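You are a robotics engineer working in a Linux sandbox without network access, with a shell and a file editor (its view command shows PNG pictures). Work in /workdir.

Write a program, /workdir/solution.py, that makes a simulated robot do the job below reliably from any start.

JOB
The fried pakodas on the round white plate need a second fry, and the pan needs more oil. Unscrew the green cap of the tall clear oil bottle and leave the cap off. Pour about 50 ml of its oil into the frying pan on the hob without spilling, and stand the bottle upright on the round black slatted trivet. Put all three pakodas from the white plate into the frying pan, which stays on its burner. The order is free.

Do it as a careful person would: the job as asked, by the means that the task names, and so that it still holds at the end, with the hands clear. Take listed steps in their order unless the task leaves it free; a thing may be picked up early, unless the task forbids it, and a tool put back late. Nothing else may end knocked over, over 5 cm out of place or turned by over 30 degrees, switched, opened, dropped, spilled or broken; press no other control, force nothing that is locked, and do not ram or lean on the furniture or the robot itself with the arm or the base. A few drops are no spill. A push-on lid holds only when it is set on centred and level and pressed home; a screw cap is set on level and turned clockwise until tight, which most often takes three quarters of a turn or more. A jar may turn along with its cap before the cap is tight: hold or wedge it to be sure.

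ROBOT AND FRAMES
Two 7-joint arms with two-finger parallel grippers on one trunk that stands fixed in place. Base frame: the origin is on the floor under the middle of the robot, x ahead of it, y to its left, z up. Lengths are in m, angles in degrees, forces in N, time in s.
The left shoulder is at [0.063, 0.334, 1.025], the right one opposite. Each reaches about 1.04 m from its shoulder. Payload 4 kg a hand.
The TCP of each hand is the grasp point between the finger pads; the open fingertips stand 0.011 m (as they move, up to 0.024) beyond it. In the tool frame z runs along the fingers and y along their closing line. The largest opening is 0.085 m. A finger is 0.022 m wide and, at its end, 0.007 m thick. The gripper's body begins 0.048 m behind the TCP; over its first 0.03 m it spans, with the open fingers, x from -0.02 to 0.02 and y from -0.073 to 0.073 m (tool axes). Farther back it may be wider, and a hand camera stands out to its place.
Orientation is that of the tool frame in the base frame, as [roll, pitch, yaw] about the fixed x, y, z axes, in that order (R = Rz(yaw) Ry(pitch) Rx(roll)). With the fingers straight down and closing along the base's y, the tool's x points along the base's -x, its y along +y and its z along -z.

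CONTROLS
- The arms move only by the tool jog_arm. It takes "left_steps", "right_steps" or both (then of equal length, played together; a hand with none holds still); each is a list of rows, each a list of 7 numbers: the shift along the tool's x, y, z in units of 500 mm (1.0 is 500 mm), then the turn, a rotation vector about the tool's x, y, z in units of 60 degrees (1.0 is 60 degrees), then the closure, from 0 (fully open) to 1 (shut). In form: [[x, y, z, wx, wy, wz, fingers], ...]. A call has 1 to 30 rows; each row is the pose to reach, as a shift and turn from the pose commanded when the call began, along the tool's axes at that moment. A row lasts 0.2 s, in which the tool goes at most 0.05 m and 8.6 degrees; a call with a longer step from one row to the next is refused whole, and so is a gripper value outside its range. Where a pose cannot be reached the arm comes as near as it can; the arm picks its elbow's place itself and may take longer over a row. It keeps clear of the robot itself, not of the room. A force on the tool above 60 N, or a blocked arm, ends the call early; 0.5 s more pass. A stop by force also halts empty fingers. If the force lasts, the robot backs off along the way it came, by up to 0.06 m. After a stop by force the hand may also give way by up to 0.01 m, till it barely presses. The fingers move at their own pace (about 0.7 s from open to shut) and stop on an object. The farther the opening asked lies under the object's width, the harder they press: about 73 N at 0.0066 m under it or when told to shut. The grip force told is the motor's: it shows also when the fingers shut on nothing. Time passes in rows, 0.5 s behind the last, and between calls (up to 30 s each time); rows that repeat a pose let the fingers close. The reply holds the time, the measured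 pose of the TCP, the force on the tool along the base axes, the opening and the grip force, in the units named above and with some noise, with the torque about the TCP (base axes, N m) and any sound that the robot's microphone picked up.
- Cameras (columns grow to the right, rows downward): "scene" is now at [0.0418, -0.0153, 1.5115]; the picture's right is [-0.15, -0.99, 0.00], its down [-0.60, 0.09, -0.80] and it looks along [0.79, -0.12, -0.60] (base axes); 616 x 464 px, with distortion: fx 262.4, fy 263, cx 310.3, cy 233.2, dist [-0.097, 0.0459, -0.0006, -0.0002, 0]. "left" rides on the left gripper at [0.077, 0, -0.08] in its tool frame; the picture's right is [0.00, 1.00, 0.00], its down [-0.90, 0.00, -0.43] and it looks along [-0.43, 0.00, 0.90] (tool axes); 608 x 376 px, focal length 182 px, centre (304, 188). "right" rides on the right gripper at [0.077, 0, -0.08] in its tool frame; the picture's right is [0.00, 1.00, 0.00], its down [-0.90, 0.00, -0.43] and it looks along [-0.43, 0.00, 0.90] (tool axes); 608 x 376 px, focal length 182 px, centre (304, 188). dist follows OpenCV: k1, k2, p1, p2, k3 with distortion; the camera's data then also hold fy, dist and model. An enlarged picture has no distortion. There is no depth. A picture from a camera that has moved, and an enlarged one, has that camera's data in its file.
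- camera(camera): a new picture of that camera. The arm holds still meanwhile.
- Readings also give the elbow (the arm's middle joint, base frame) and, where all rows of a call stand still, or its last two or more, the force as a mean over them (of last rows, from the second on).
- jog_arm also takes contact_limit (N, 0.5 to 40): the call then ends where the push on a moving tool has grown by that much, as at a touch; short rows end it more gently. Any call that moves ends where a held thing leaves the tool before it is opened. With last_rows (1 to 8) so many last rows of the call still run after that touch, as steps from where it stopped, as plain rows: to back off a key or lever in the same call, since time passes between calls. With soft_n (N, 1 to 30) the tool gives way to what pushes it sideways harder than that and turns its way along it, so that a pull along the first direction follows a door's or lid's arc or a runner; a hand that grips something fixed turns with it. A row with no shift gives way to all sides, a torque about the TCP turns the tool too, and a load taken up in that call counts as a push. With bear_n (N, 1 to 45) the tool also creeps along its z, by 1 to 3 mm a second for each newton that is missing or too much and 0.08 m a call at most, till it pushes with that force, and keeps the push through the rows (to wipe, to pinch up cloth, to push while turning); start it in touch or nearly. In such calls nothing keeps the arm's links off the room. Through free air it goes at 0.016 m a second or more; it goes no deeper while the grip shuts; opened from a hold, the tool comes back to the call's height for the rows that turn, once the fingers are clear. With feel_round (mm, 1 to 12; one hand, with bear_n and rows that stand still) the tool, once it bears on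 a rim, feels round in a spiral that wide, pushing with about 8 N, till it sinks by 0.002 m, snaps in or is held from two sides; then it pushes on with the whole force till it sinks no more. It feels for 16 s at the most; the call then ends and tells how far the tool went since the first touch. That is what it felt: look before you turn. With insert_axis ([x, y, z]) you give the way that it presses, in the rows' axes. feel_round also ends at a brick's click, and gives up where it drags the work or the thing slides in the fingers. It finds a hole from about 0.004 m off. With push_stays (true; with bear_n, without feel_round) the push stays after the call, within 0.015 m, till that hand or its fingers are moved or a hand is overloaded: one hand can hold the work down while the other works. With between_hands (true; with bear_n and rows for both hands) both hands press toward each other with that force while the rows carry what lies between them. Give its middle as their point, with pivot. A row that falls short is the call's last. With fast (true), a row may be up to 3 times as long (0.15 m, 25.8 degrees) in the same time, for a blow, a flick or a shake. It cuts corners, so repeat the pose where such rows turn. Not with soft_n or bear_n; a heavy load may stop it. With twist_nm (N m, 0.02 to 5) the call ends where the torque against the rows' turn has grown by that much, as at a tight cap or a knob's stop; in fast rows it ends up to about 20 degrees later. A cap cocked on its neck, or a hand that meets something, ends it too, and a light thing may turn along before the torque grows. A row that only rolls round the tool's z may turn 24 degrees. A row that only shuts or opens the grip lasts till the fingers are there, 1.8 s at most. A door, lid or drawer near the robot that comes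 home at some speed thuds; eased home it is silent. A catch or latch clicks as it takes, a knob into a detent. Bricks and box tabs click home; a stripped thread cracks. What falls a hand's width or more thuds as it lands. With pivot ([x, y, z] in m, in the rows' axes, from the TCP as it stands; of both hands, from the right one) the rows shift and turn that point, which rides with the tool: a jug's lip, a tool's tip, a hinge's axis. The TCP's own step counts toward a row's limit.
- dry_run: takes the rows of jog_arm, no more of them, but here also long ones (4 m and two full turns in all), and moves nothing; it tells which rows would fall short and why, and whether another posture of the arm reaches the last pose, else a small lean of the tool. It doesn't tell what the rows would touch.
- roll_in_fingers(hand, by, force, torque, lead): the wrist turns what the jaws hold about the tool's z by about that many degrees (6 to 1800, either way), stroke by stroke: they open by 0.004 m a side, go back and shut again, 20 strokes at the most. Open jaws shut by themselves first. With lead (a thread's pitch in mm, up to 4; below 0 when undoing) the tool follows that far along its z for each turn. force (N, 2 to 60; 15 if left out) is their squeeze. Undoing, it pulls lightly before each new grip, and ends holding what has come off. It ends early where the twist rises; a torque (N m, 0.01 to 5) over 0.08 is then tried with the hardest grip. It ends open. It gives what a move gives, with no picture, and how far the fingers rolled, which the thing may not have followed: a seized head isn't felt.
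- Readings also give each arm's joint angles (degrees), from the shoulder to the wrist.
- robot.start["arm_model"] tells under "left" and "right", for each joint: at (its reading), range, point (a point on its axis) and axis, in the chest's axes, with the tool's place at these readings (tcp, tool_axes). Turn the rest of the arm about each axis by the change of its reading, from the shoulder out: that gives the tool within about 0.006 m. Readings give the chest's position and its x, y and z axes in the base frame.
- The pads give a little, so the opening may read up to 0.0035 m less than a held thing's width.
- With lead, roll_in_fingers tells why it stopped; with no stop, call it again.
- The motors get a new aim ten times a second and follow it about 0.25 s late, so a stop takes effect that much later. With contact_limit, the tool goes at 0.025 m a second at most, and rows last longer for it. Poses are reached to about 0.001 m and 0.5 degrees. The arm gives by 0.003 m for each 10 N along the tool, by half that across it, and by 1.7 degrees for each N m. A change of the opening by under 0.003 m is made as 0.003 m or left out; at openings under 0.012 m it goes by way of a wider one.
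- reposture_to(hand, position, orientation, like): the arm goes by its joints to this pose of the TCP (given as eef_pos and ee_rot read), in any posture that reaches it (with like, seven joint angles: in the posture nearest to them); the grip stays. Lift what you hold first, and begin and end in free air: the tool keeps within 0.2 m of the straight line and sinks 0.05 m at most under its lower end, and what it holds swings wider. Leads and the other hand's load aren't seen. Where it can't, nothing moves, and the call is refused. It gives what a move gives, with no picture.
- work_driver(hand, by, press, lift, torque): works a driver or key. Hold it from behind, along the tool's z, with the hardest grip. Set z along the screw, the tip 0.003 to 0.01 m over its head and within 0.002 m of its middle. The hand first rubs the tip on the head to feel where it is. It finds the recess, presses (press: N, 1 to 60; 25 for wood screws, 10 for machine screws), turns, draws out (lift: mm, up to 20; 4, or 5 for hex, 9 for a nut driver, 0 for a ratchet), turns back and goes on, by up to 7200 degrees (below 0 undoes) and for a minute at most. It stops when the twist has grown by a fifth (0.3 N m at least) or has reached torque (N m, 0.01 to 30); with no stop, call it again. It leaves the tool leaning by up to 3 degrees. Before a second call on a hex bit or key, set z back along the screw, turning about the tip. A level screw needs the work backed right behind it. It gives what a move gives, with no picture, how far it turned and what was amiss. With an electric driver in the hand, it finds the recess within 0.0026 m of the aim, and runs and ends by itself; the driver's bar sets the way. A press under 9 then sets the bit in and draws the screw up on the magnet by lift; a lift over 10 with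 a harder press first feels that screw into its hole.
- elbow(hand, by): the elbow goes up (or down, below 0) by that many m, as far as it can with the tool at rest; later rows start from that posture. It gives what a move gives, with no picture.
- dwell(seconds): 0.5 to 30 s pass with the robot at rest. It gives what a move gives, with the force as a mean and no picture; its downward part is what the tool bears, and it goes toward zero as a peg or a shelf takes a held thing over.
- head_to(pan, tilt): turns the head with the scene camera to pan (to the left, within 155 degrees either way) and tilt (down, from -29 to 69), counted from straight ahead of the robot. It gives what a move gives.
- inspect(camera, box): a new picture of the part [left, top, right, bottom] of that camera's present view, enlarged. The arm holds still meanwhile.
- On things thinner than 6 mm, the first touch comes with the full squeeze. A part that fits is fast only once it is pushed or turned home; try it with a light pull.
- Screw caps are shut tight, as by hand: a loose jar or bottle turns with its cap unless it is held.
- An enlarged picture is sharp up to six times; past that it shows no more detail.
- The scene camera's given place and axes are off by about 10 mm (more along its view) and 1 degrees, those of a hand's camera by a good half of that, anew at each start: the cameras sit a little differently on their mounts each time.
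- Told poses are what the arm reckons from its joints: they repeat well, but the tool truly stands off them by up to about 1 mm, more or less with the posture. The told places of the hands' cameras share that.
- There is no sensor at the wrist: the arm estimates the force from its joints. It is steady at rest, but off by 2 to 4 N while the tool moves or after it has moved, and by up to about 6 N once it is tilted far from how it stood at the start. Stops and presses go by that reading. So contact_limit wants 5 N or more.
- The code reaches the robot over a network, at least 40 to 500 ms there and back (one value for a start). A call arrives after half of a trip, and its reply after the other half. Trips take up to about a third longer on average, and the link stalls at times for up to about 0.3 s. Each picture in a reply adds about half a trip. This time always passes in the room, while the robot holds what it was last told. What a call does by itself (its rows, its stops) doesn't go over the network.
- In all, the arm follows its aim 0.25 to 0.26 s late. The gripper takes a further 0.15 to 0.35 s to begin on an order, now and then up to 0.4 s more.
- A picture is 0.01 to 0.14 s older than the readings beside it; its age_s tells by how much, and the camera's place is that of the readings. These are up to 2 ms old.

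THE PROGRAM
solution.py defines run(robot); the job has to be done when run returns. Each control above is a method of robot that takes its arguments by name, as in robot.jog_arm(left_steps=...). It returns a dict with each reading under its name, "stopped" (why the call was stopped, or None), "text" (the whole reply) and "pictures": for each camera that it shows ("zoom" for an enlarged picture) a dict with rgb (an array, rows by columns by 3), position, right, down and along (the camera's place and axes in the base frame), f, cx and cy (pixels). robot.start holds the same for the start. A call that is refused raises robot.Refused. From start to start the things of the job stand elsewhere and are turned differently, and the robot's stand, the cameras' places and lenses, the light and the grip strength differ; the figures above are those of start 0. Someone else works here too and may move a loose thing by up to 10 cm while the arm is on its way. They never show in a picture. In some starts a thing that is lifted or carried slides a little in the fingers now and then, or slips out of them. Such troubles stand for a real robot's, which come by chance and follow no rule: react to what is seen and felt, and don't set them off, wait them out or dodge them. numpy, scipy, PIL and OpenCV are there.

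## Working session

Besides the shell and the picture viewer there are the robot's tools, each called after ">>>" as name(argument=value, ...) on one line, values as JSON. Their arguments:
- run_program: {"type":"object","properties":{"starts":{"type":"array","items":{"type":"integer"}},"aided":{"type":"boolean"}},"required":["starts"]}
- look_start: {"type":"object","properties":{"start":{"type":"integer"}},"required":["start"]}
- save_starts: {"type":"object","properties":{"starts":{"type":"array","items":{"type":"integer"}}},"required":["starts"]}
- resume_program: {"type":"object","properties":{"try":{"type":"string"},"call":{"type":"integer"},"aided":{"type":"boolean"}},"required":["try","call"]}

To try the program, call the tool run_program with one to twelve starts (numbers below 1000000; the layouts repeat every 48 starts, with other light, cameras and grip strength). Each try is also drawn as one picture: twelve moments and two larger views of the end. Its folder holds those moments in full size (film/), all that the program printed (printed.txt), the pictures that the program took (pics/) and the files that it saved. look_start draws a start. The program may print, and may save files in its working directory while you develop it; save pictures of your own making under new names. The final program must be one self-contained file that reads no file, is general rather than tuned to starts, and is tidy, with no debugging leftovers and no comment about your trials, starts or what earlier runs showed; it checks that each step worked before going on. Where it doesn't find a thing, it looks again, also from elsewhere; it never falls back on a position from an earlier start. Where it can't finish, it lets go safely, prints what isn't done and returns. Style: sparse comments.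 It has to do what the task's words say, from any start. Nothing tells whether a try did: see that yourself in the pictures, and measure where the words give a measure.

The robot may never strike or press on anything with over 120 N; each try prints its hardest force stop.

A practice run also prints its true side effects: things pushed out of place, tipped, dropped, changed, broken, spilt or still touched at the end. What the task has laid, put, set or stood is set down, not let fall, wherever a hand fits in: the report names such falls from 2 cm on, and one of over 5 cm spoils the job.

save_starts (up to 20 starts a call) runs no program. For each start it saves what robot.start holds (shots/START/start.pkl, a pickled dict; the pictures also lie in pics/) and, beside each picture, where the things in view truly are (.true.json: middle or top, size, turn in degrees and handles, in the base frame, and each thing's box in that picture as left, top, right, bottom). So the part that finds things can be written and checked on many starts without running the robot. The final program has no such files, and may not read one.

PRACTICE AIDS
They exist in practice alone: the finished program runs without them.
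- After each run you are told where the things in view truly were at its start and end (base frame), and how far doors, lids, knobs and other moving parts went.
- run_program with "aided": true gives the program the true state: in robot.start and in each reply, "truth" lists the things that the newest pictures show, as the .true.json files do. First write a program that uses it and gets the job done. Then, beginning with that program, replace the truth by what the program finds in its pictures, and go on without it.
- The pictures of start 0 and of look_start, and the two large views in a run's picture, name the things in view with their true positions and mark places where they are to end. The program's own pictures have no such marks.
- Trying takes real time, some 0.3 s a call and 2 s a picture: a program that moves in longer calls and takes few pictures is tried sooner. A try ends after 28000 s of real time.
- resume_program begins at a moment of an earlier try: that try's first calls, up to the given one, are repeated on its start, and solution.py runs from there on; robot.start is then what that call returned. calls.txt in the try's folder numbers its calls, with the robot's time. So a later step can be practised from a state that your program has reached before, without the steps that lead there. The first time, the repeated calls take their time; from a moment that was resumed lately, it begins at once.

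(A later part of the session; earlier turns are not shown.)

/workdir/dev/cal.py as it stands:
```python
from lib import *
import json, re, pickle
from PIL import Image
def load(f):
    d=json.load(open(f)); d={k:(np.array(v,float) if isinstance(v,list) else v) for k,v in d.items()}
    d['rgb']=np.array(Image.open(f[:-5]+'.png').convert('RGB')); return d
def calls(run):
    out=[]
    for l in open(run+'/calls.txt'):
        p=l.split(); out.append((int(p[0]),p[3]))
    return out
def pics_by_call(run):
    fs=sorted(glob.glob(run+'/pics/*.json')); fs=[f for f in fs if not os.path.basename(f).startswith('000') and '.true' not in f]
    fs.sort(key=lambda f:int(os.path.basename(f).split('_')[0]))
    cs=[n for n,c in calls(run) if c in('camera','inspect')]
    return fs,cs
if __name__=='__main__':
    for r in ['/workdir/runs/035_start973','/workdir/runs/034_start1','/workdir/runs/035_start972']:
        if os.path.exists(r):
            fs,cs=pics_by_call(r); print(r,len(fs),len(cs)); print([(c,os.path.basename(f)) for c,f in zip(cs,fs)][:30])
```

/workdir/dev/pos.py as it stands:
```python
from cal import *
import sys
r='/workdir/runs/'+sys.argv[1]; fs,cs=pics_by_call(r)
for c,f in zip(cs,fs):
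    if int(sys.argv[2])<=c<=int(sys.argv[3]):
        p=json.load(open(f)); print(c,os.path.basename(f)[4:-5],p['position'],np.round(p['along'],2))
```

```bash
cd /workdir/dev; cat c_arm.py
```

```text
# ---------------------------------------------------------------- the robot

class Link:
    def __init__(self, robot):
        self.robot = robot
        self.now = robot.start
        self.truth = {}  #DEV
        self.note_truth(robot.start)  #DEV

    def note_truth(self, reply):  #DEV
        for name in {t['name'] for t in reply.get('truth') or []}:  #DEV
            self.truth[name] = [t for t in reply['truth'] if t['name'] == name and 'centre' in t] or self.truth.get(name)  #DEV

    def call(self, name, **args):
        reply = getattr(self.robot, name)(**args)
        if 'left_eef_pos' in reply:
            self.now = reply
        self.count = getattr(self, 'count', 0) + 1  #DEV
        self.note_truth(reply)  #DEV
        odd = {k: v for k, v in reply.items() if not k.startswith(('left_', 'right_', 'chest', 'head', 'left joints', 'right joints', 'stopped', 'taken', 'enlarged')) and k not in ('t', 'text', 'pictures', 'truth') and 'times' not in k}  #DEV
        if odd or reply.get('stopped'): log('   !', name, str(reply.get('stopped'))[:150], odd)  #DEV
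        return reply

    def picture(self, camera):
        return self.call('camera', camera=camera)['pictures'][camera]


class Arm:
    def __init__(self, link, hand):
        start = link.robot.start
        self.link, self.hand = link, hand
        self.chain = Chain(start['arm_model'][hand], np.array(start['chest position']), start['chest axes'])
        self.asked = OPEN
        self.mount = np.zeros(6)

    def reading(self, name):
        return self.link.now[f'{self.hand}_{name}']

    @property
    def pos(self):
        return np.array(self.reading('eef_pos'))

    @property
    def axes(self):
        return Rot.from_euler('xyz', self.reading('ee_rot'), degrees=True).as_matrix()

    @property
    def width(self):
        return self.reading('grip_width')

    @property
    def squeeze(self):
        return self.reading('gripper_force')

    def yaw_to(self, p):
        return bearing(p - self.chain.shoulder)

    def reaches(self, pos, R):
        return self.chain.posture(pos, R) is not None

    def go(self, pos, R):
        """Through free air to this pose, with the elbow up."""
        like = self.chain.posture(pos, R)
        if like is None:
            raise Unfinished(f'the {self.hand} hand cannot reach {np.round(pos, 2)}')
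        yaw = bearing(R[:, 0]) if abs(R[2, 0]) < 0.9999 else bearing(R[:, 1]) - 90
        rest = turn(UP, -yaw) @ R
        roll, pitch = np.degrees([np.arctan2(-rest[1, 2], rest[1, 1]), np.arctan2(-rest[2, 0], rest[0, 0])])
        angles = [float(roll), float(pitch), float(yaw)]
        try:
            self.link.call('reposture_to', hand=self.hand, position=pos.tolist(), orientation=angles, like=like.tolist())
        except self.link.robot.Refused as why:
            log('   ! refused', why, pos, like)  #DEV
            self.move(pos, R)
        if np.linalg.norm(self.pos - pos) > 0.02:
            raise Unfinished(f'the {self.hand} hand did not get to {np.round(pos, 2)}')

    def play(self, poses, **options):
        """Run through the poses, one a row. False if the call was stopped."""
        for i in range(0, len(poses), 30):
            p0, R0 = self.pos, self.axes
            rows = [(R0.T @ (p - p0) / 0.5).tolist() + (Rot.from_matrix(R0.T @ R).as_rotvec(degrees=True) / 60).tolist()
                    + [float(1 - self.asked / OPEN)] for p, R in poses[i:i + 30]]
            if self.link.call('jog_arm', **{self.hand + '_steps': rows}, **options)['stopped']:
                return False
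        return True

    def move(self, pos=None, R=None, step=0.03, angle=6.0, **options):
        """In a straight line, by at most step metres and angle degrees a row."""
        p0, R0 = self.pos, self.axes
        shift = np.zeros(3) if pos is None else pos - p0
        swing = np.zeros(3) if R is None else Rot.from_matrix(R0.T @ R).as_rotvec()
        n = int(np.ceil(max(np.linalg.norm(shift) / step, np.degrees(np.linalg.norm(swing)) / angle, 1)))
        shares = np.arange(1, n + 1) / n
        if n > 2 and 'contact_limit' not in options:
            shares = np.cumsum([0.35, 0.65] + [1] * (n - 2) + [0.65, 0.35]) / n
        return self.play([(p0 + s * shift, R0 @ Rot.from_rotvec(s * swing).as_matrix()) for s in shares], **options)

    def settle(self, pos, R):
        for _ in range(2):
            if np.linalg.norm(self.pos - pos) > 0.0008 or Rot.from_matrix(self.axes.T @ R).magnitude() > 0.008:
                self.move(pos, R, step=0.01, angle=3)

    def feel_to(self, pos, R=None, step=0.005, limit=7):
        """Slowly toward pos. False if something is in the way."""
        return self.move(pos, R, step=step, contact_limit=limit) or np.linalg.norm(self.pos - pos) < 0.002

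    def set_down(self, z):
        """Lower what is held till it stands, which is expected with the TCP at z. False if it meets nothing."""
        for _ in range(3):
            before = self.pos[2]
            if self.move(at_height(self.pos, z - 0.012), step=0.002, contact_limit=7):
                return False
            if self.pos[2] < z + 0.002 or before - self.pos[2] < 0.002:
                break
        return True

    def grip(self, *widths, rows=4):
        self.asked = min(widths[-1], OPEN)
        steps = [[0.0] * 6 + [float(1 - min(w, OPEN) / OPEN)] for w in widths for _ in range(rows)]
        self.link.call('jog_arm', **{self.hand + '_steps': steps})

    def set_gap(self, gap):
        """Stand the empty fingers this far apart, so that they stay there when something spreads them a little."""
        for _ in range(6):
            self.grip(gap + 0.006, gap, rows=1)
            free = self.width
            log('    gap %.1f free %.1f' % (gap * 1000, free * 1000))  #DEV
            if abs(free - gap) < 0.00055:
                # Too small a change to be carried out; it keeps the gripper from shutting anew on what spreads it.
                self.grip(min(free + 0.0012, gap + 0.0014), rows=2)
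                if abs(self.width - free) < 0.00025:
                    return True
                log('    MOVED', self.width)  #DEV
        return False

    def unwind(self):
        """Roll the wrist back to the middle of its range."""
        sense = np.sign(self.chain.axis[6] @ self.chain.axes[:, 2])
        self.move(self.pos, self.axes @ turn(UP, -sense * np.clip(self.reading('joint angles')[6], -170, 170)), angle=8.4)

    def look(self):
        return remounted(self.link.picture(self.hand), self.mount)

    def zoom(self, pic, point, half):
        """A new, enlarged picture of what lies within half metres of this point in pic."""
        h, w = pic['rgb'].shape[:2]
        dy = float(np.clip(half * pic['f'] / max((point - pic['position']) @ pic['along'], 0.05), h / 12, h / 2))
        dx = dy * w / h
        u, v = np.clip(project(pic, point), [dx, dy], [w - dx, h - dy])
        reply = self.link.call('inspect', camera=self.hand, box=[int(u - dx), int(v - dy), int(u + dx), int(v + dy)])
        return remounted(reply['pictures']['zoom'], self.mount)

    def calibrate(self, place, toward):
        """Look down from about this place with the hand turned, shifted and tilted; returns the pictures."""
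        yaw = self.yaw_to(place)
        side = np.sign(self.chain.at[6]) * -np.sign(self.chain.axis[6, 2])
        poses = [(place, tool_axes(yaw, 90, side * roll)) for roll in (135, 70, 0, -70)]
        poses.append((place + 0.14 * heading(80 * np.sign(toward)), tool_axes(toward, 90)))
        poses.append((place + 0.13 * heading(toward), tool_axes(toward, 58)))
        pics = []
        for pos, R in poses:
            self.go(pos, R)
            pics.append(self.link.picture(self.hand))
        self.mount = mount_error(pics)
        log(self.hand, 'mount', self.mount * 1000)  #DEV
        return [remounted(p, self.mount) for p in pics]
```

```bash
cd /workdir/dev; sed -n 290,365p d_job.py
```

```text
        for pitch in range(90, 44, -5):
            R = tool_axes(self.right.yaw_to(cap), pitch)
            if self.right.reaches(grasp, R) and self.right.reaches(grasp + 0.05 * UP, R):
                return R
        raise Unfinished('the bottle is out of reach')

    def side_yaw(self, foot):
        """The direction from which the left hand best takes a bottle that stands here, or None."""
        for yaw in (-70, -60, -80, -90, -50, -100, -110, -120):
            R = tool_axes(yaw, 0)
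            grasp = foot + BODY_GRIP * UP
            back = grasp - 0.12 * R[:, 2] + 0.07 * UP
            if self.left.reaches(grasp, R) and self.left.reaches(back, R) and (back - 0.31 * R[:, 2])[0] > 0.22:
                return yaw
        return None

    def fit_to_open(self, p):
        reach = apart(p, self.right.chain.shoulder)
        return 0.26 < reach < 0.48 and self.side_yaw(at_height(p, COUNTER)) is not None

    def sight_cap(self):
        arm = self.right
        pic = arm.look()
        cap = find_cap(pic)
        return None if cap is None else find_cap(arm.zoom(pic, cap - 0.012 * UP, 0.04), around(cap, 0.03))

    def grip_cap(self):
        """Shut the right hand on the cap of the standing bottle."""
        arm = self.right
        for _ in range(5):
            R = self.cap_axes(self.cap)
            over = at_height(self.cap, CAP_GRIP + 0.05)
            arm.move(at_height(arm.pos, max(arm.pos[2], over[2])))
            arm.move(over, R)
            sights = []
            for roll in (88, -88):
                arm.move(over, R @ turn(UP, roll), angle=8.4)
                sights.append(self.sight_cap())
                self.check(' cap', 'lid', sights[-1])  #DEV
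            arm.move(over, R, angle=8.4)
            last = self.sight_cap()
            self.check(' cap', 'lid', last)  #DEV
            if last is None:
                arm.move(RIGHT_POST, tool_axes(arm.yaw_to(RIGHT_POST), 90))
                self.cap = self.search('green cap', find_cap, [arm.look()])
                continue
            if any(s is None or apart(s, last) > 0.012 for s in sights) or apart(last, self.cap) > 0.025:
                self.cap = last
                continue
            self.cap = np.mean(sights, 0)
            grasp = at_height(self.cap, CAP_GRIP) - 0.012 * at_height(R[:, 2], 0)
            arm.move(grasp + 0.035 * UP, R)
            if arm.feel_to(grasp, R):
                near = self.sight_cap()
                self.check(' cap down', 'lid', near)  #DEV
                if near is not None and apart(near, last) < 0.006:
                    arm.settle(grasp, R)
                    arm.grip(0)
                    log(' cap grip', arm.width, arm.squeeze, R[2, 2])  #DEV
                    if self.cap_in_fingers():
                        return
                    arm.grip(OPEN)
        raise Unfinished('the right hand got no hold of the cap')

    def cap_in_fingers(self):
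        return abs(self.right.width - 2 * CAP_RADIUS) < 0.005

    def bring_bottle_near(self):
        """Leave the right hand upright on the cap, with the bottle where both hands can work on it."""
        arm = self.right
        self.cap = self.search('green cap', find_cap, [arm.look()] + self.right_views)
        self.check('cap', 'lid', self.cap)  #DEV
        for _ in range(4):
            self.grip_cap()
            if arm.axes[2, 2] < -0.999 and self.fit_to_open(self.cap):
                return
```

```bash
cd /workdir/dev; cat a_geo.py; cat b_see.py
```

```text
"""Put three pakodas in the pan, uncap the oil bottle, pour 50 ml and stand the bottle on the trivet.

The left hand moves the pakodas and holds the bottle; the right hand works the cap and watches.
"""
from itertools import product

import cv2
import numpy as np
from scipy.optimize import least_squares, minimize
from scipy.spatial.transform import Rotation as Rot

Y, UP = np.eye(3)[1:]
OPEN = 0.085

# Heights and sizes (m)
COUNTER = 0.87
GRATE = COUNTER + 0.046
BOTTLE_HEIGHT, BOTTLE_HALF, BOTTLE_INNER, MOUTH_RADIUS = 0.273, 0.0402, 0.038, 0.0125
LABEL_TOP, SHOULDER = 0.136, (0.19, 0.245)
LIP = np.array([BOTTLE_HEIGHT, MOUTH_RADIUS, 0])
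CAP_TOP, CAP_HEIGHT, CAP_RADIUS = 0.276, 0.018, 0.0183
TRIVET_TOP, TRIVET_RADIUS, SLAT_PITCH = COUNTER + 0.018, 0.09, 0.0205
PLATE_RIM, PLATE_FLOOR, PLATE_RADIUS = COUNTER + 0.02, COUNTER + 0.006, 0.1
PAN_RIM, PAN_FLOOR, PAN_RADIUS = COUNTER + 0.091, COUNTER + 0.05, 0.101
PAKODA_HALF = 0.0125
BURNER_SETBACK = 0.475  # from the worktop's front edge

# The left hand holds the bottle this far above its foot and past its axis
BODY_GRIP, BODY_DEPTH = 0.1, 0.002

# Where to search: x from, x to, y from, y to
WORKTOP = (0.2, 0.8, -0.8, 0.55)
HOB = (0.6, 1.1, -0.4, 0.3)


class Unfinished(Exception):
    pass


# ---------------------------------------------------------------- geometry

def unit(v):
    v = np.asarray(v, float)
    return v / np.linalg.norm(v, axis=-1, keepdims=True)


def turn(axis, deg):
    x, y, z = axis / np.linalg.norm(axis)
    k = np.array([[0, -z, y], [z, 0, -x], [-y, x, 0]])
    a = np.radians(deg)
    return np.eye(3) + np.sin(a) * k + (1 - np.cos(a)) * k @ k


def heading(deg):
    return np.array([np.cos(np.radians(deg)), np.sin(np.radians(deg)), 0.0])


def bearing(v):
    return np.degrees(np.arctan2(v[1], v[0]))


def wrap(deg, period=360):
    return (deg + period / 2) % period - period / 2


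def at_height(p, z):
    return np.array([p[0], p[1], z])


def apart(a, b):
    return np.linalg.norm((np.asarray(a) - b)[..., :2], axis=-1)


def around(p, half):
    return p[0] - half, p[0] + half, p[1] - half, p[1] + half


def tool_axes(yaw, pitch, roll=0.0):
    """Fingers toward yaw and pitch degrees below level; at roll 0 the camera is on the upper side."""
    z = heading(yaw) * np.cos(np.radians(pitch)) - UP * np.sin(np.radians(pitch))
    y = heading(yaw - 90)
    return np.column_stack([np.cross(y, z), y, z]) @ turn(UP, roll)


def fingertip(width):
    """How far the fingertips stand beyond the TCP at this opening."""
    return np.sqrt(0.057 ** 2 - (width / 2 - 0.005) ** 2) - 0.033


def bottle_section(degrees):
    """Points on the bottle's rounded square of half width 1."""
    p = np.c_[np.cos(np.radians(degrees)), np.sin(np.radians(degrees))]
    return p / np.linalg.norm(p, 3.2, axis=1, keepdims=True)


def held_bottle(pos, R, slip):
    """The foot and axes (x along it) of the bottle after it has slipped: a shift and a lean in the tool's axes."""
    axes = R @ turn(Y, slip[3])
    return pos + R @ (slip[:3] - BODY_DEPTH * UP) - BODY_GRIP * axes[:, 0], axes


def oil_volume(foot, axes, level):
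    """How many millilitres of the tipped bottle lie under this level."""
    cell = 0.04
    grid = np.array(list(product(np.arange(cell / 2 - 1, 1, cell), repeat=2)))
    section = grid[np.linalg.norm(grid, 3.2, axis=1) < 1]
    along = np.arange(0.005, BOTTLE_HEIGHT, 0.002)[:, None]
    half = np.interp(along, SHOULDER, [BOTTLE_INNER, MOUTH_RADIUS])
    depth = level - foot[2] - along * axes[2, 0] - half * (section @ axes[2, 1:])
    return (np.clip(depth / (cell * half) + 0.5, 0, 1) * (cell * half) ** 2).sum() * 0.002 * 1e6


class Chain:
    def __init__(self, model, chest, chest_axes):
        axes = np.array(chest_axes, float).T
        self.at = np.array(model['at'], float)
        low, high = np.array(model['range'], float).T
        self.low, self.high = low + [6, 6, 6, 22, 6, 4, 6], high - [6, 6, 6, 5, 6, 4, 6]
        self.point = np.array(model['point']) @ axes.T + chest
        self.axis = np.array(model['axis']) @ axes.T
        self.tcp = axes @ model['tcp'] + chest
        self.axes = axes @ np.array(model['tool_axes']).T
        self.shoulder = self.point[1]

    def forward(self, q):
        R, t, points, axes = np.eye(3), np.zeros(3), [], []
        for p, a, change in zip(self.point, self.axis, q - self.at):
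            points.append(R @ p + t)
            axes.append(R @ a)
            step = turn(a, change)
            t = t + R @ (p - step @ p)
            R = R @ step
        return R @ self.tcp + t, R @ self.axes, np.array(points), np.array(axes)

    def posture(self, pos, R):
        """Joint angles for this pose with the elbow up and a margin to every limit, or None."""
        wrist = pos - R[:, 2] * np.linalg.norm(self.tcp - self.point[5]) - self.shoulder
        if not 0.25 < np.linalg.norm(wrist) < 0.73:
            return None
        steep = R[2, 2] < -0.5
        q = np.array([bearing(wrist) * self.axis[0, 2], 30, 0, 90, 0, 70 if steep else -60, 0])
        for i in range(70):
            p, Q, points, axes = self.forward(q)
            miss = np.r_[pos - p, 0.3 * Rot.from_matrix(R @ Q.T).as_rotvec()]
            if i > 20 and np.linalg.norm(miss) < 5e-4:
                return q
            J = np.vstack([np.cross(axes, p - points).T, 0.3 * axes.T])
            inverse = J.T @ np.linalg.inv(J @ J.T + 1e-4 * np.eye(6))
            step = np.degrees(inverse @ miss)
            if i < 20:
                step -= 0.4 * q[2] * (np.eye(7) - inverse @ J)[:, 2]
            q = np.clip(q + step / max(1, np.abs(step).max() / 20), self.low, self.high)
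        return None


# ---------------------------------------------------------------- pictures

def project(pic, points):
    d = np.asarray(points, float) - pic['position']
    z = np.maximum(d @ pic['along'], 1e-3)
    x, y = d @ pic['right'] / z, d @ pic['down'] / z
    if pic.get('dist') is not None:
        k1, k2, p1, p2, k3 = pic['dist']
        r = x * x + y * y
        s = 1 + r * (k1 + r * (k2 + r * k3))
        x, y = x * s + 2 * p1 * x * y + p2 * (r + 2 * x * x), y * s + p1 * (r + 2 * y * y) + 2 * p2 * x * y
    return np.stack([pic['cx'] + pic['f'] * x, pic['cy'] + pic.get('fy', pic['f']) * y], -1)


def rays(pic, pixels):
    xy = (np.asarray(pixels, float) - [pic['cx'], pic['cy']]) / [pic['f'], pic.get('fy', pic['f'])]
    if pic.get('dist') is not None:
        xy = cv2.undistortPoints(xy.reshape(-1, 1, 2), np.eye(3), np.array(pic['dist'], float)).reshape(xy.shape)
    return unit(xy[..., :1] * pic['right'] + xy[..., 1:] * pic['down'] + pic['along'])


def on_level(pic, pixels, z):
    d = rays(pic, pixels)
    return pic['position'] + d * (z - pic['position'][2]) / d[..., 2:]


def sample(pic, points):
    """The colours at a grid of points in the room, and which of the points lie in the picture."""
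    uv = (project(pic, points) - 0.5).astype(np.float32)
    h, w = pic['rgb'].shape[:2]
    seen = (unit(points - pic['position']) @ pic['along'] > 0.35) & (uv >= 0).all(-1) & (uv <= [w - 1, h - 1]).all(-1)
    uv[~seen] = 0
    rgb = cv2.remap(pic['rgb'].astype(np.float32), uv[..., 0], uv[..., 1], cv2.INTER_LINEAR)
    return rgb * seen[..., None], seen


def clear_of_hand(pic, points):
    """False where a hand camera's own open fingers can hide these points."""
    d = points - pic['position']
    z = np.maximum(d @ pic['along'], 1e-3)
    return d @ pic['down'] / z < np.where(np.abs(d @ pic['right'] / z) < 0.2, 0.5, 0.08)


class Plan:
    """A picture redrawn as seen from straight above, true to scale at height z."""

    def __init__(self, pic, z, area, cell=0.002):
        x, y = np.meshgrid(np.arange(area[0], area[1], cell), np.arange(area[2], area[3], cell), indexing='ij')
        self.points = np.stack([x, y, np.full_like(x, z)], -1)
        self.cell = cell
        self.rgb, self.seen = sample(pic, self.points)
        self.grey = self.rgb.mean(-1)

    def offsets(self, radius):
        n = int(radius / self.cell) + 1
        g = np.arange(-n, n + 1) * self.cell
        return np.meshgrid(g, g, indexing='ij')

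    def ring(self, inner, outer):
        r = np.hypot(*self.offsets(outer))
        return np.clip((outer - r) / self.cell + 0.5, 0, 1) * np.clip((r - inner) / self.cell + 0.5, 0, 1)

    def mean_over(self, image, inner, outer):
        k = self.ring(inner, outer)
        return correlate(image, k / k.sum())

    def peak(self, score, least):
        i, j = np.unravel_index(np.argmax(score), score.shape)
        if not score[i, j] >= least:
            return None
        near = np.s_[max(i - 2, 0):i + 3, max(j - 2, 0):j + 3]
        weight = np.clip(score[near] - 0.85 * score[i, j], 0, None)[..., None]
        return (self.points[near] * weight).sum((0, 1)) / weight.sum()


def correlate(image, kernel):
    return cv2.filter2D(image.astype(np.float32), -1, kernel.astype(np.float32), borderType=cv2.BORDER_CONSTANT)


def morph(mask, operation, size):
    return cv2.morphologyEx(mask.astype(np.uint8), operation, cv2.getStructuringElement(cv2.MORPH_ELLIPSE, (size, size)))


def blobs(mask):
    """The convex outline and the pixel count of each patch that is wholly in the picture."""
    count, labels, stats, _ = cv2.connectedComponentsWithStats(mask.astype(np.uint8))
    h, w = mask.shape
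    for k in range(1, count):
        x, y, dx, dy, filled = stats[k]
        if filled >= 6 and x > 0 and y > 0 and x + dx < w and y + dy < h:
            rows, cols = np.nonzero(labels[y:y + dy, x:x + dx] == k)
            corners = [np.c_[cols + x + i, rows + y + j] for i in (0.15, 0.85) for j in (0.15, 0.85)]
            yield cv2.convexHull(np.vstack(corners).astype(np.float32))[:, 0], filled


def middle(outline):
    m = cv2.moments(cv2.convexHull(outline.astype(np.float32)))
    return np.array([m['m10'], m['m01']]) / m['m00'], m['m00']


def yellowness(rgb):
    return (np.minimum(rgb[..., 0], rgb[..., 1]) - rgb[..., 2]) / (rgb.max(-1) + 30)


def greenness(rgb):
    r, g, b = np.moveaxis(rgb, -1, 0)
    return (g - np.maximum(r, 0.2 * r + 0.8 * b)) / (g + 20)


# ---------------------------------------------------------------- hand camera mounts

def camera_axes(pic):
    return np.column_stack([pic['right'], pic['down'], pic['along']])


def remounted(pic, error):
    """The picture with its camera shifted (m) and turned (rad) by error, in the camera's own axes."""
    u, _, v = np.linalg.svd(camera_axes(pic))
    right, down, along = (u @ v @ Rot.from_rotvec(error[3:]).as_matrix()).T
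    return dict(pic, position=pic['position'] + u @ v @ error[:3], right=right, down=down, along=along)


def shared_points(a, b):
    """The pixels of the same spots on the worktop in two pictures of a hand camera."""
    plans = [Plan(p, COUNTER + 0.01, around((a['position'] + b['position']) / 2, 0.5)) for p in (a, b)]
    mask = np.logical_and.reduce([plan.seen & clear_of_hand(p, plan.points) for plan, p in zip(plans, (a, b))])
    images = []
    for plan in plans:
        g = cv2.GaussianBlur(np.log(plan.grey + 20), (0, 0), 1)
        images.append(np.clip(128 + 120 * (g - cv2.GaussianBlur(g, (0, 0), 10)), 0, 255).astype(np.uint8))
    first = cv2.goodFeaturesToTrack(images[0], 150, 0.01, 8, mask=morph(mask, cv2.MORPH_ERODE, 17), blockSize=7)
    if first is None:
        return np.zeros((0, 2)), np.zeros((0, 2))
    second, ok, _ = cv2.calcOpticalFlowPyrLK(*images, first, None, winSize=(15, 15), maxLevel=3)
    back, ok_back, _ = cv2.calcOpticalFlowPyrLK(*images[::-1], second, None, winSize=(15, 15), maxLevel=3)
    good = (ok & ok_back).ravel().astype(bool) & (np.linalg.norm(back - first, axis=-1).ravel() < 0.3)
    origin, cell = plans[0].points[0, 0], plans[0].cell
    return [project(p, origin + np.c_[q[good, 0, ::-1], np.zeros(good.sum())] * cell) for p, q in ((a, first), (b, second))]


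def mount_error(pics):
    """How a hand camera truly sits: such that its rays to the same spots meet."""
    pairs = [(i, j, *shared_points(pics[i], pics[j])) for i in range(len(pics)) for j in range(i)]
    likely = np.array([0.005, 0.005, 0.01, 0.007, 0.007, 0.007])

    def misses(x):
        fixed = [remounted(p, x * likely) for p in pics]
        out = [0.3 * x]
        for i, j, u, v in pairs:
            across = np.cross(fixed[j]['position'] - fixed[i]['position'], rays(fixed[i], u))
            out.append(np.sum(unit(across) * rays(fixed[j], v), -1) / 0.002)
        return np.concatenate(out)

    x = np.zeros(6)
    for loss in ('soft_l1', 'cauchy'):
        x = least_squares(misses, x, loss=loss, bounds=(-5, 5)).x
    return x * likely


# ---------------------------------------------------------------- finding things

def find_trivet(pic, area=WORKTOP, least=0.55):
    plan = Plan(pic, TRIVET_TOP, area)
    g = np.log(plan.grey + 15)
    g = np.clip(g - cv2.GaussianBlur(g, (0, 0), 8), -0.5, 0.5)
    radius = TRIVET_RADIUS - 0.002
    disc = plan.ring(-1, radius)
    x, y = plan.offsets(radius)
    best = np.zeros_like(g)
    for a in np.radians(np.arange(0, 180, 4)):
        k = np.where(np.hypot(x, y) > radius - 0.007, 1, np.cos(2 * np.pi * (x * np.cos(a) + y * np.sin(a)) / SLAT_PITCH))
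        k = disc * (k - (k * disc).sum() / disc.sum())
        best = np.maximum(best, correlate(g, k / np.sqrt((k * k).sum() * disc.sum())))
    return plan.peak(best / np.sqrt(np.maximum(plan.mean_over(g * g, -1, radius), 1e-3)), least)


def find_pan(pic, area=HOB):
    plan = Plan(pic, PAN_RIM, area)
    g = np.log(plan.grey + 15)
    ridge = np.clip((g - cv2.morphologyEx(g, cv2.MORPH_OPEN, np.ones((9, 9), np.uint8))) / 0.4, 0, 1)
    rim = plan.mean_over(ridge, PAN_RADIUS - 0.002, PAN_RADIUS + 0.002) - plan.mean_over(ridge, 0.07, PAN_RADIUS - 0.01)
    return plan.peak(rim, 0.4)


def find_plate(pic, area=WORKTOP):
    plan = Plan(pic, PLATE_RIM, area)
    white = np.clip((plan.rgb.min(-1) - 90) / 60, 0, 1)
    inside = plan.mean_over(white, PLATE_RADIUS - 0.015, PLATE_RADIUS)
    return plan.peak(inside - plan.mean_over(white, PLATE_RADIUS, PLATE_RADIUS + 0.015), 0.6)


def find_green(pic, top, bottom, area):
    """Where a green cylinder as wide as the cap stands that reaches from bottom to top: its top's middle."""
    circle = np.array([heading(a) for a in range(0, 360, 10)]) * CAP_RADIUS
    half = (top - bottom) / 2
    shape = np.vstack([circle, circle * 0.96 - 2 * half * UP])
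    green = greenness(cv2.GaussianBlur(pic['rgb'].astype(np.float32), (0, 0), 0.8)) > 0.1
    best, found = 0.5, None
    for outline, _ in blobs(morph(green, cv2.MORPH_CLOSE, 5)):
        centre, size = middle(outline)
        p = on_level(pic, centre, top - half)
        if (p - pic['position']) @ pic['along'] < 0.05 or not (area[0] < p[0] < area[1] and area[2] < p[1] < area[3]):
            continue
        guess = p + half * UP
        for _ in range(3):
            expected, expected_size = middle(project(pic, guess + shape))
            guess = guess + p - on_level(pic, expected, p[2])
        if abs(np.log(size / expected_size)) < best:
            best, found = abs(np.log(size / expected_size)), guess
    return found


def find_cap(pic, area=WORKTOP):
    return find_green(pic, COUNTER + CAP_TOP, COUNTER + CAP_TOP - 0.025, area)


def label_fit(pic, rim_of, spans, arc=(0, 360)):
    """The best fit of the top edge of the bottle's label, which rim_of(x) gives as its middle and axes.

    Each part of x is sought within its span (reach, step, cost of a step). Returns x and how well it fits, up to 1.
    """
    section = np.c_[BOTTLE_HALF * bottle_section(np.linspace(*arc, 90, endpoint=False)), np.zeros(90)]
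    reach, step, cost = np.array(spans, float).T
    rgb = cv2.GaussianBlur(pic['rgb'].astype(np.float32), (0, 0), 1)
    yellow = np.minimum(rgb[..., 0], rgb[..., 1]) - rgb[..., 2]

    def contrast(x, gap):
        middle, axes = rim_of(x)
        uv = project(pic, middle + (section + [[-gap * UP], [gap * UP]]) @ axes.T).astype(np.float32) - 0.5
        below, above = cv2.remap(yellow, uv[..., 0], uv[..., 1], cv2.INTER_LINEAR)
        return np.tanh((below - above) / 30).mean() - np.abs(x / step) @ cost

    grid = sorted(product(*(np.arange(-r, r + s / 2, s) for r, s in zip(reach, step))), key=lambda x: -contrast(x, 0.002))
    fits = [minimize(lambda u: -contrast(u * step, 0.001), x / step, method='Nelder-Mead',
                     options={'initial_simplex': x / step + np.vstack([0 * step, 0.6 * np.eye(len(x))]), 'xatol': 0.02})
            for x in grid[:6]]
    best = min(fits, key=lambda fit: fit.fun)
    return best.x * step, -best.fun


def find_facing(pic, foot):
    """Which way the sides of the standing bottle face (degrees), or None."""
    ahead = unit(at_height(foot - pic['position'], 0))

    def rim_of(x):
        return foot + (LABEL_TOP + x[1]) * UP + x[2] * np.cross(UP, ahead) + x[3] * ahead, turn(UP, x[0])

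    x, seen = label_fit(pic, rim_of, [(45, 7.5, 0), (0.008, 0.002, 0), (0.005, 0.0025, 0), (0.006, 0.003, 0)])
    log(' label', x * [1, 1000, 1000, 1000], round(seen, 2))  #DEV
    return x[0] if seen > 0.45 else None


def find_seat(pic, pos, R, first=None):
    """How the bottle sits in the hand whose camera took the picture (as in held_bottle), or None.

    Once the first seat is known, the bottle is taken to slip only along the pads.
    """
    def seat(x):
        return x if first is None else first + np.insert(x, 1, 0)

    def rim_of(x):
        foot, axes = held_bottle(pos, R, seat(x))
        return foot + LABEL_TOP * axes[:, 0], np.roll(axes, -1, axis=1)

    if first is None:
        spans = [(0.012, 0.002, 0), (0.006, 0.003, 0), (0.009, 0.003, 0), (2, 2, 0)]
    else:
        spans = [(0.03, 0.002, 0.001), (0.009, 0.003, 0.02), (24, 3, 0.02)]
    # In a tipped bottle the oil bends the view of the label's lower half.
    x, seen = label_fit(pic, rim_of, spans, (95, 280) if R[2, 0] < 0.7 else (0, 360))
    log(' seat', (seat(x) - (0 if first is None else first)) * [1000, 1000, 1000, 1], round(seen, 2))  #DEV
    return seat(x) if seen > 0.3 else None


def find_oil_level(pic, foot, axes):
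    """The height of the oil in the tipped bottle, from where its bright surface meets the far wall, or None."""
    along, step = np.arange(0.142, 0.188, 0.0005), 0.00005
    wall = BOTTLE_INNER * bottle_section(np.arange(15, 150, 5))
    levels = foot[2] + along.mean() * axes[2, 0] + np.arange(0.012, -0.034, -step)
    height = levels[:, None] - foot[2] - along * axes[2, 0]
    y, z = (np.interp(height, wall @ axes[2, 1:], part) for part in wall.T)
    rgb, seen = sample(pic, foot + np.stack([along + 0 * y, y, z], -1) @ axes.T)
    red = np.log(rgb[..., 0] + 20)
    sharp, lasting = (np.r_[-np.ones(n), 0, np.ones(n)][:, None] / n for n in (14, 50))
    rise = np.minimum(correlate(red, sharp), correlate(red, lasting)) * (correlate(seen, np.abs(lasting)) > 1.99)
    rise = rise.mean(1) * (levels < pic['position'][2] + 0.001)
    if rise.max() < 0.1:
        return None
    top = np.argmax(rise > 0.6 * rise.max())
    edge = np.s_[top:top + 40]
    log('   rise %.2f dep %.1f' % (rise.max(), 1000 * (pic['position'][2] - levels[top])))  #DEV
    return np.average(levels[edge], weights=np.clip(rise[edge] - 0.6 * rise[edge].max(), 0, None))


def breadth(outline, yaw):
    return np.ptp(outline @ heading(yaw)[:2])


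def find_pakodas(pic, z, area, core=25):
    """The middle and outline of each golden lump of a pakoda's size, taken to lie at height z.

    Lumps that touch are told apart where they join by less than core millimetres.
    """
    plan = Plan(pic, z, area, 0.001)
    gold = (yellowness(cv2.GaussianBlur(plan.rgb, (0, 0), 1.2)) > 0.09) & (plan.grey > 70)
    gold = morph(morph(gold, cv2.MORPH_CLOSE, 7), cv2.MORPH_OPEN, 13)
    nearest_core = cv2.distanceTransformWithLabels(1 - morph(gold, cv2.MORPH_ERODE, core), cv2.DIST_L2, 3)[1]
    found = []
    for outline, filled in blobs(gold & (morph(nearest_core, cv2.MORPH_GRADIENT, 3) == 0)):
        outline = outline[:, ::-1] - 0.5
        widths = [breadth(outline, yaw) for yaw in range(0, 180, 15)]
        if 20 < min(widths) and max(widths) < 60 and filled > 0.55 * min(widths) * max(widths):
            origin = plan.points[0, 0]
            found.append((origin + np.r_[middle(outline)[0], 0] * plan.cell, origin[:2] + outline * plan.cell))
    return found


def bare_worktop(pics, front_edge, bottle, trivet):
    """Points on the worktop, and how far the bare surface reaches round each."""
    plans = [Plan(p, COUNTER, WORKTOP, 0.005) for p in pics]
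    points = plans[0].points
    beside = (apart(points, bottle) > 0.06) & (apart(points, bottle) < 0.15)
    bare = apart(points, bottle) < 0.06
    for pic, plan in zip(pics, plans):
        seen = plan.seen & clear_of_hand(pic, points)
        grey = cv2.medianBlur(plan.grey, 3)
        if (seen & beside).sum() > 100:
            bare |= seen & (grey < 1.6 * np.percentile(grey[seen & beside], 30) + 12)
    bare &= (points[..., 0] > front_edge) & (apart(points, trivet) > TRIVET_RADIUS)
    labels = cv2.connectedComponents(morph(bare, cv2.MORPH_OPEN, 7))[1]
    bare = labels == np.argmax(np.bincount(labels.ravel(), labels.ravel() > 0))
    room = cv2.distanceTransform(np.pad(bare, 1).astype(np.uint8), cv2.DIST_L2, 5)[1:-1, 1:-1] * plans[0].cell
    return points[::2, ::2].reshape(-1, 3), room[::2, ::2].ravel()
```

```bash
cd /workdir/dev; ls ../runs/037_start966 ../runs/037_start966/film; sed -n 225,275p ../runs/037_start966/calls.txt | cut -c1-220; cat ../runs/037_start966/printed.txt; cat v.py
```

```text
../runs/037_start966:
calls.txt
film
film.png
pics
printed.txt
solution.py

../runs/037_start966/film:
00_0s.png
01_31s.png
02_67s.png
03_90s.png
04_115s.png
05_147s.png
06_188s.png
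07_234s.png
08_289s.png
09_360s.png
10_454s.png
11_556s.png
225 399.0 s camera
226 399.3 s inspect
227 400.3 s jog_arm
228 401.2 s jog_arm
229 403.4 s jog_arm
230 413.4 s reposture_to
231 417.1 s jog_arm
232 417.3 s camera
233 417.6 s inspect
234 420.1 s jog_arm
235 421.0 s jog_arm
236 421.9 s jog_arm
237 424.9 s jog_arm
238 426.8 s jog_arm
239 427.0 s camera
240 454.1 s roll_in_fingers
241 456.2 s jog_arm
242 461.1 s jog_arm
243 463.7 s jog_arm
244 465.6 s jog_arm
245 468.5 s jog_arm
246 468.7 s camera
247 475.8 s jog_arm
248 476.8 s jog_arm
249 477.0 s camera
250 480.1 s jog_arm
251 482.4 s jog_arm
252 486.8 s jog_arm
253 488.7 s jog_arm
254 491.1 s jog_arm
255 494.6 s jog_arm
256 494.8 s camera
257 495.1 s camera
258 496.4 s jog_arm
259 501.1 s jog_arm
260 501.3 s camera
261 502.7 s jog_arm
262 505.4 s dwell
263 505.6 s inspect
264 506.9 s dwell
265 507.1 s inspect
266 508.7 s jog_arm
267 511.4 s dwell
268 511.5 s inspect
269 512.8 s dwell
270 513.0 s inspect
271 514.6 s jog_arm
272 517.3 s dwell
273 517.5 s inspect
274 518.8 s dwell
275 519.0 s inspect
Not done: pouring 50 ml of oil (the oil in the bottle is not to be seen)
from cal import *
import sys
r='/workdir/runs/'+sys.argv[1]
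fs,cs=pics_by_call(r); by=dict(zip(cs,fs))
z=[c for c in cs if 'zoom' in by[c]]
sel=[z[int(a[1:])] if a[0]=='z' else int(a) for a in sys.argv[3:]]
print(sel)
sheet([load(by[c])['rgb'] for c in sel],int(sys.argv[2]),'/tmp/m2.png')
```

```bash
cd /workdir/dev; cat ../runs/037_start998/printed.txt; grep -n "roll_in" ../runs/037_start998/calls.txt; ls ../runs/037_start998/pics | tail -150 | tr '\n' ' '
```

```text
Not done: putting the cap down (it has slipped out of the hand)
Poured about 50 ml of oil.
217:217 373.0 s roll_in_fingers
223_right.json 223_right.png 224_zoom.json 224_zoom.png 227_right.json 227_right.png 228_zoom.json 228_zoom.png 230_right.json 230_right.png 231_zoom.json 231_zoom.png 234_right.json 234_right.png 235_zoom.json 235_zoom.png 242_left.json 242_left.png 243_zoom.json 243_zoom.png 245_left.json 245_left.png 246_zoom.json 246_zoom.png 250_left.json 250_left.png 258_left.json 258_left.png 261_right.json 261_right.png 265_right.json 265_right.png 266_left.json 266_left.png 269_left.json 269_left.png 272_zoom.json 272_zoom.png 274_zoom.json 274_zoom.png 278_zoom.json 278_zoom.png 280_zoom.json 280_zoom.png 283_zoom.json 283_zoom.png 285_zoom.json 285_zoom.png 289_zoom.json 289_zoom.png 291_zoom.json 291_zoom.png 294_zoom.json 294_zoom.png 296_zoom.json 296_zoom.png 299_zoom.json 299_zoom.png 301_zoom.json 301_zoom.png 305_zoom.json 305_zoom.png 307_zoom.json 307_zoom.png 310_zoom.json 310_zoom.png 312_zoom.json 312_zoom.png 315_zoom.json 315_zoom.png 317_zoom.json 317_zoom.png 319_zoom.json 319_zoom.png 321_zoom.json 321_zoom.png 323_zoom.json 323_zoom.png 325_zoom.json 325_zoom.png 327_zoom.json 327_zoom.png 329_zoom.json 329_zoom.png 331_zoom.json 331_zoom.png 334_zoom.json 334_zoom.png 337_zoom.json 337_zoom.png 339_zoom.json 339_zoom.png 341_zoom.json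 341_zoom.png 343_zoom.json 343_zoom.png 345_zoom.json 345_zoom.png 347_zoom.json 347_zoom.png 349_zoom.json 349_zoom.png 351_zoom.json 351_zoom.png 353_zoom.json 353_zoom.png 355_zoom.json 355_zoom.png 357_zoom.json 357_zoom.png 359_zoom.json 359_zoom.png 361_zoom.json 361_zoom.png 365_zoom.json 365_zoom.png 367_zoom.json 367_zoom.png 370_zoom.json 370_zoom.png 373_zoom.json 373_zoom.png 376_zoom.json 376_zoom.png 378_zoom.json 378_zoom.png 381_zoom.json 381_zoom.png 383_zoom.json 383_zoom.png 386_zoom.json 386_zoom.png 388_zoom.json 388_zoom.png 391_right.json 391_right.png 393_right.json 393_right.png 394_left.json 394_left.png 398_right.json 398_right.png 399_zoom.json 399_zoom.png 400_left.json 400_left.png 406_left.json 406_left.png 407_zoom.json 407_zoom.png 
```

```bash
cd /workdir/dev; python3 v.py 037_start966 2 232 239 246 260; cp /tmp/m2.png /tmp/a.png; python3 pos.py 037_start966 230 262; sed -n 214,236p ../runs/037_start998/calls.txt
```

```text
[232, 239, 246, 260]
232 left [0.4207, -0.2833, 1.1171] [ 0.3  -0.85 -0.43]
233 zoom [0.4207, -0.2833, 1.117] [ 0.3  -0.85 -0.43]
239 left [0.4628, -0.3965, 1.0466] [ 0.31 -0.85 -0.43]
246 left [0.4633, -0.396, 1.1942] [ 0.31 -0.85 -0.43]
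249 right [0.4913, -0.6872, 1.2943] [-0.08  0.06 -1.  ]
256 right [0.4189, -0.4216, 1.3471] [ 0.27  0.19 -0.94]
257 left [0.814, -0.0616, 1.1934] [ 0.89 -0.16 -0.43]
260 left [0.8286, 0.0202, 1.0406] [ 0.94  0.26 -0.2 ]
214 343.5 s jog_arm
215 345.3 s jog_arm
216 345.3 s camera
217 373.0 s roll_in_fingers
218 375.0 s jog_arm
219 379.8 s jog_arm
220 382.2 s jog_arm
221 384.0 s jog_arm
222 386.7 s jog_arm
223 386.8 s camera
224 393.3 s jog_arm
225 393.4 s camera
226 395.6 s jog_arm
227 398.0 s jog_arm
228 401.4 s jog_arm
229 401.4 s camera
230 401.6 s camera
231 402.7 s jog_arm
232 407.2 s jog_arm
233 407.2 s camera
234 408.4 s jog_arm
235 410.9 s dwell
236 411.0 s inspect
```

View /tmp/a.png

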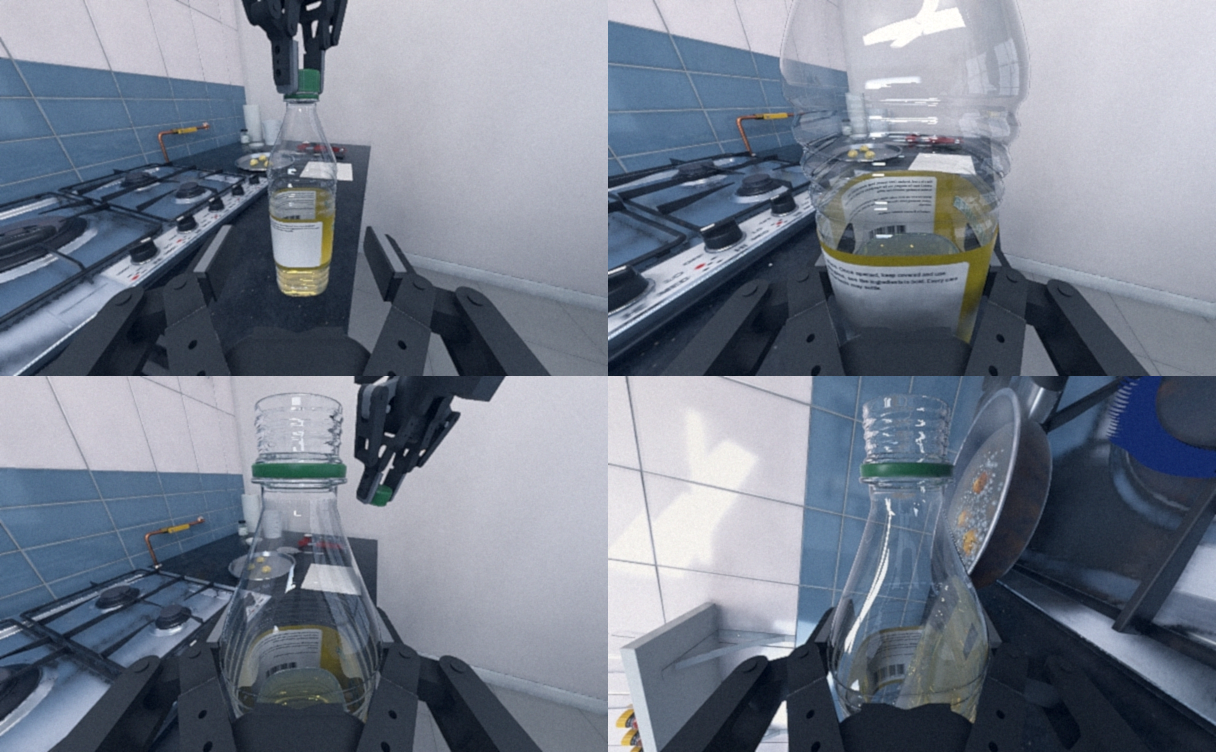

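```bash
cd /workdir/dev; python3 v.py 037_start998 2 216 223 225 229; cp /tmp/m2.png /tmp/a.png; python3 pos.py 037_start998 214 232
```

```text
[216, 223, 225, 229]
216 left [0.4831, -0.287, 1.0475] [ 0.31 -0.85 -0.43]
223 left [0.4846, -0.2877, 1.1942] [ 0.31 -0.85 -0.43]
225 right [0.5181, -0.5665, 1.2939] [-0.09  0.04 -1.  ]
229 right [0.4183, -0.4204, 1.3475] [ 0.28  0.19 -0.94]
230 left [0.8167, -0.0126, 1.193] [ 0.89 -0.16 -0.43]
```

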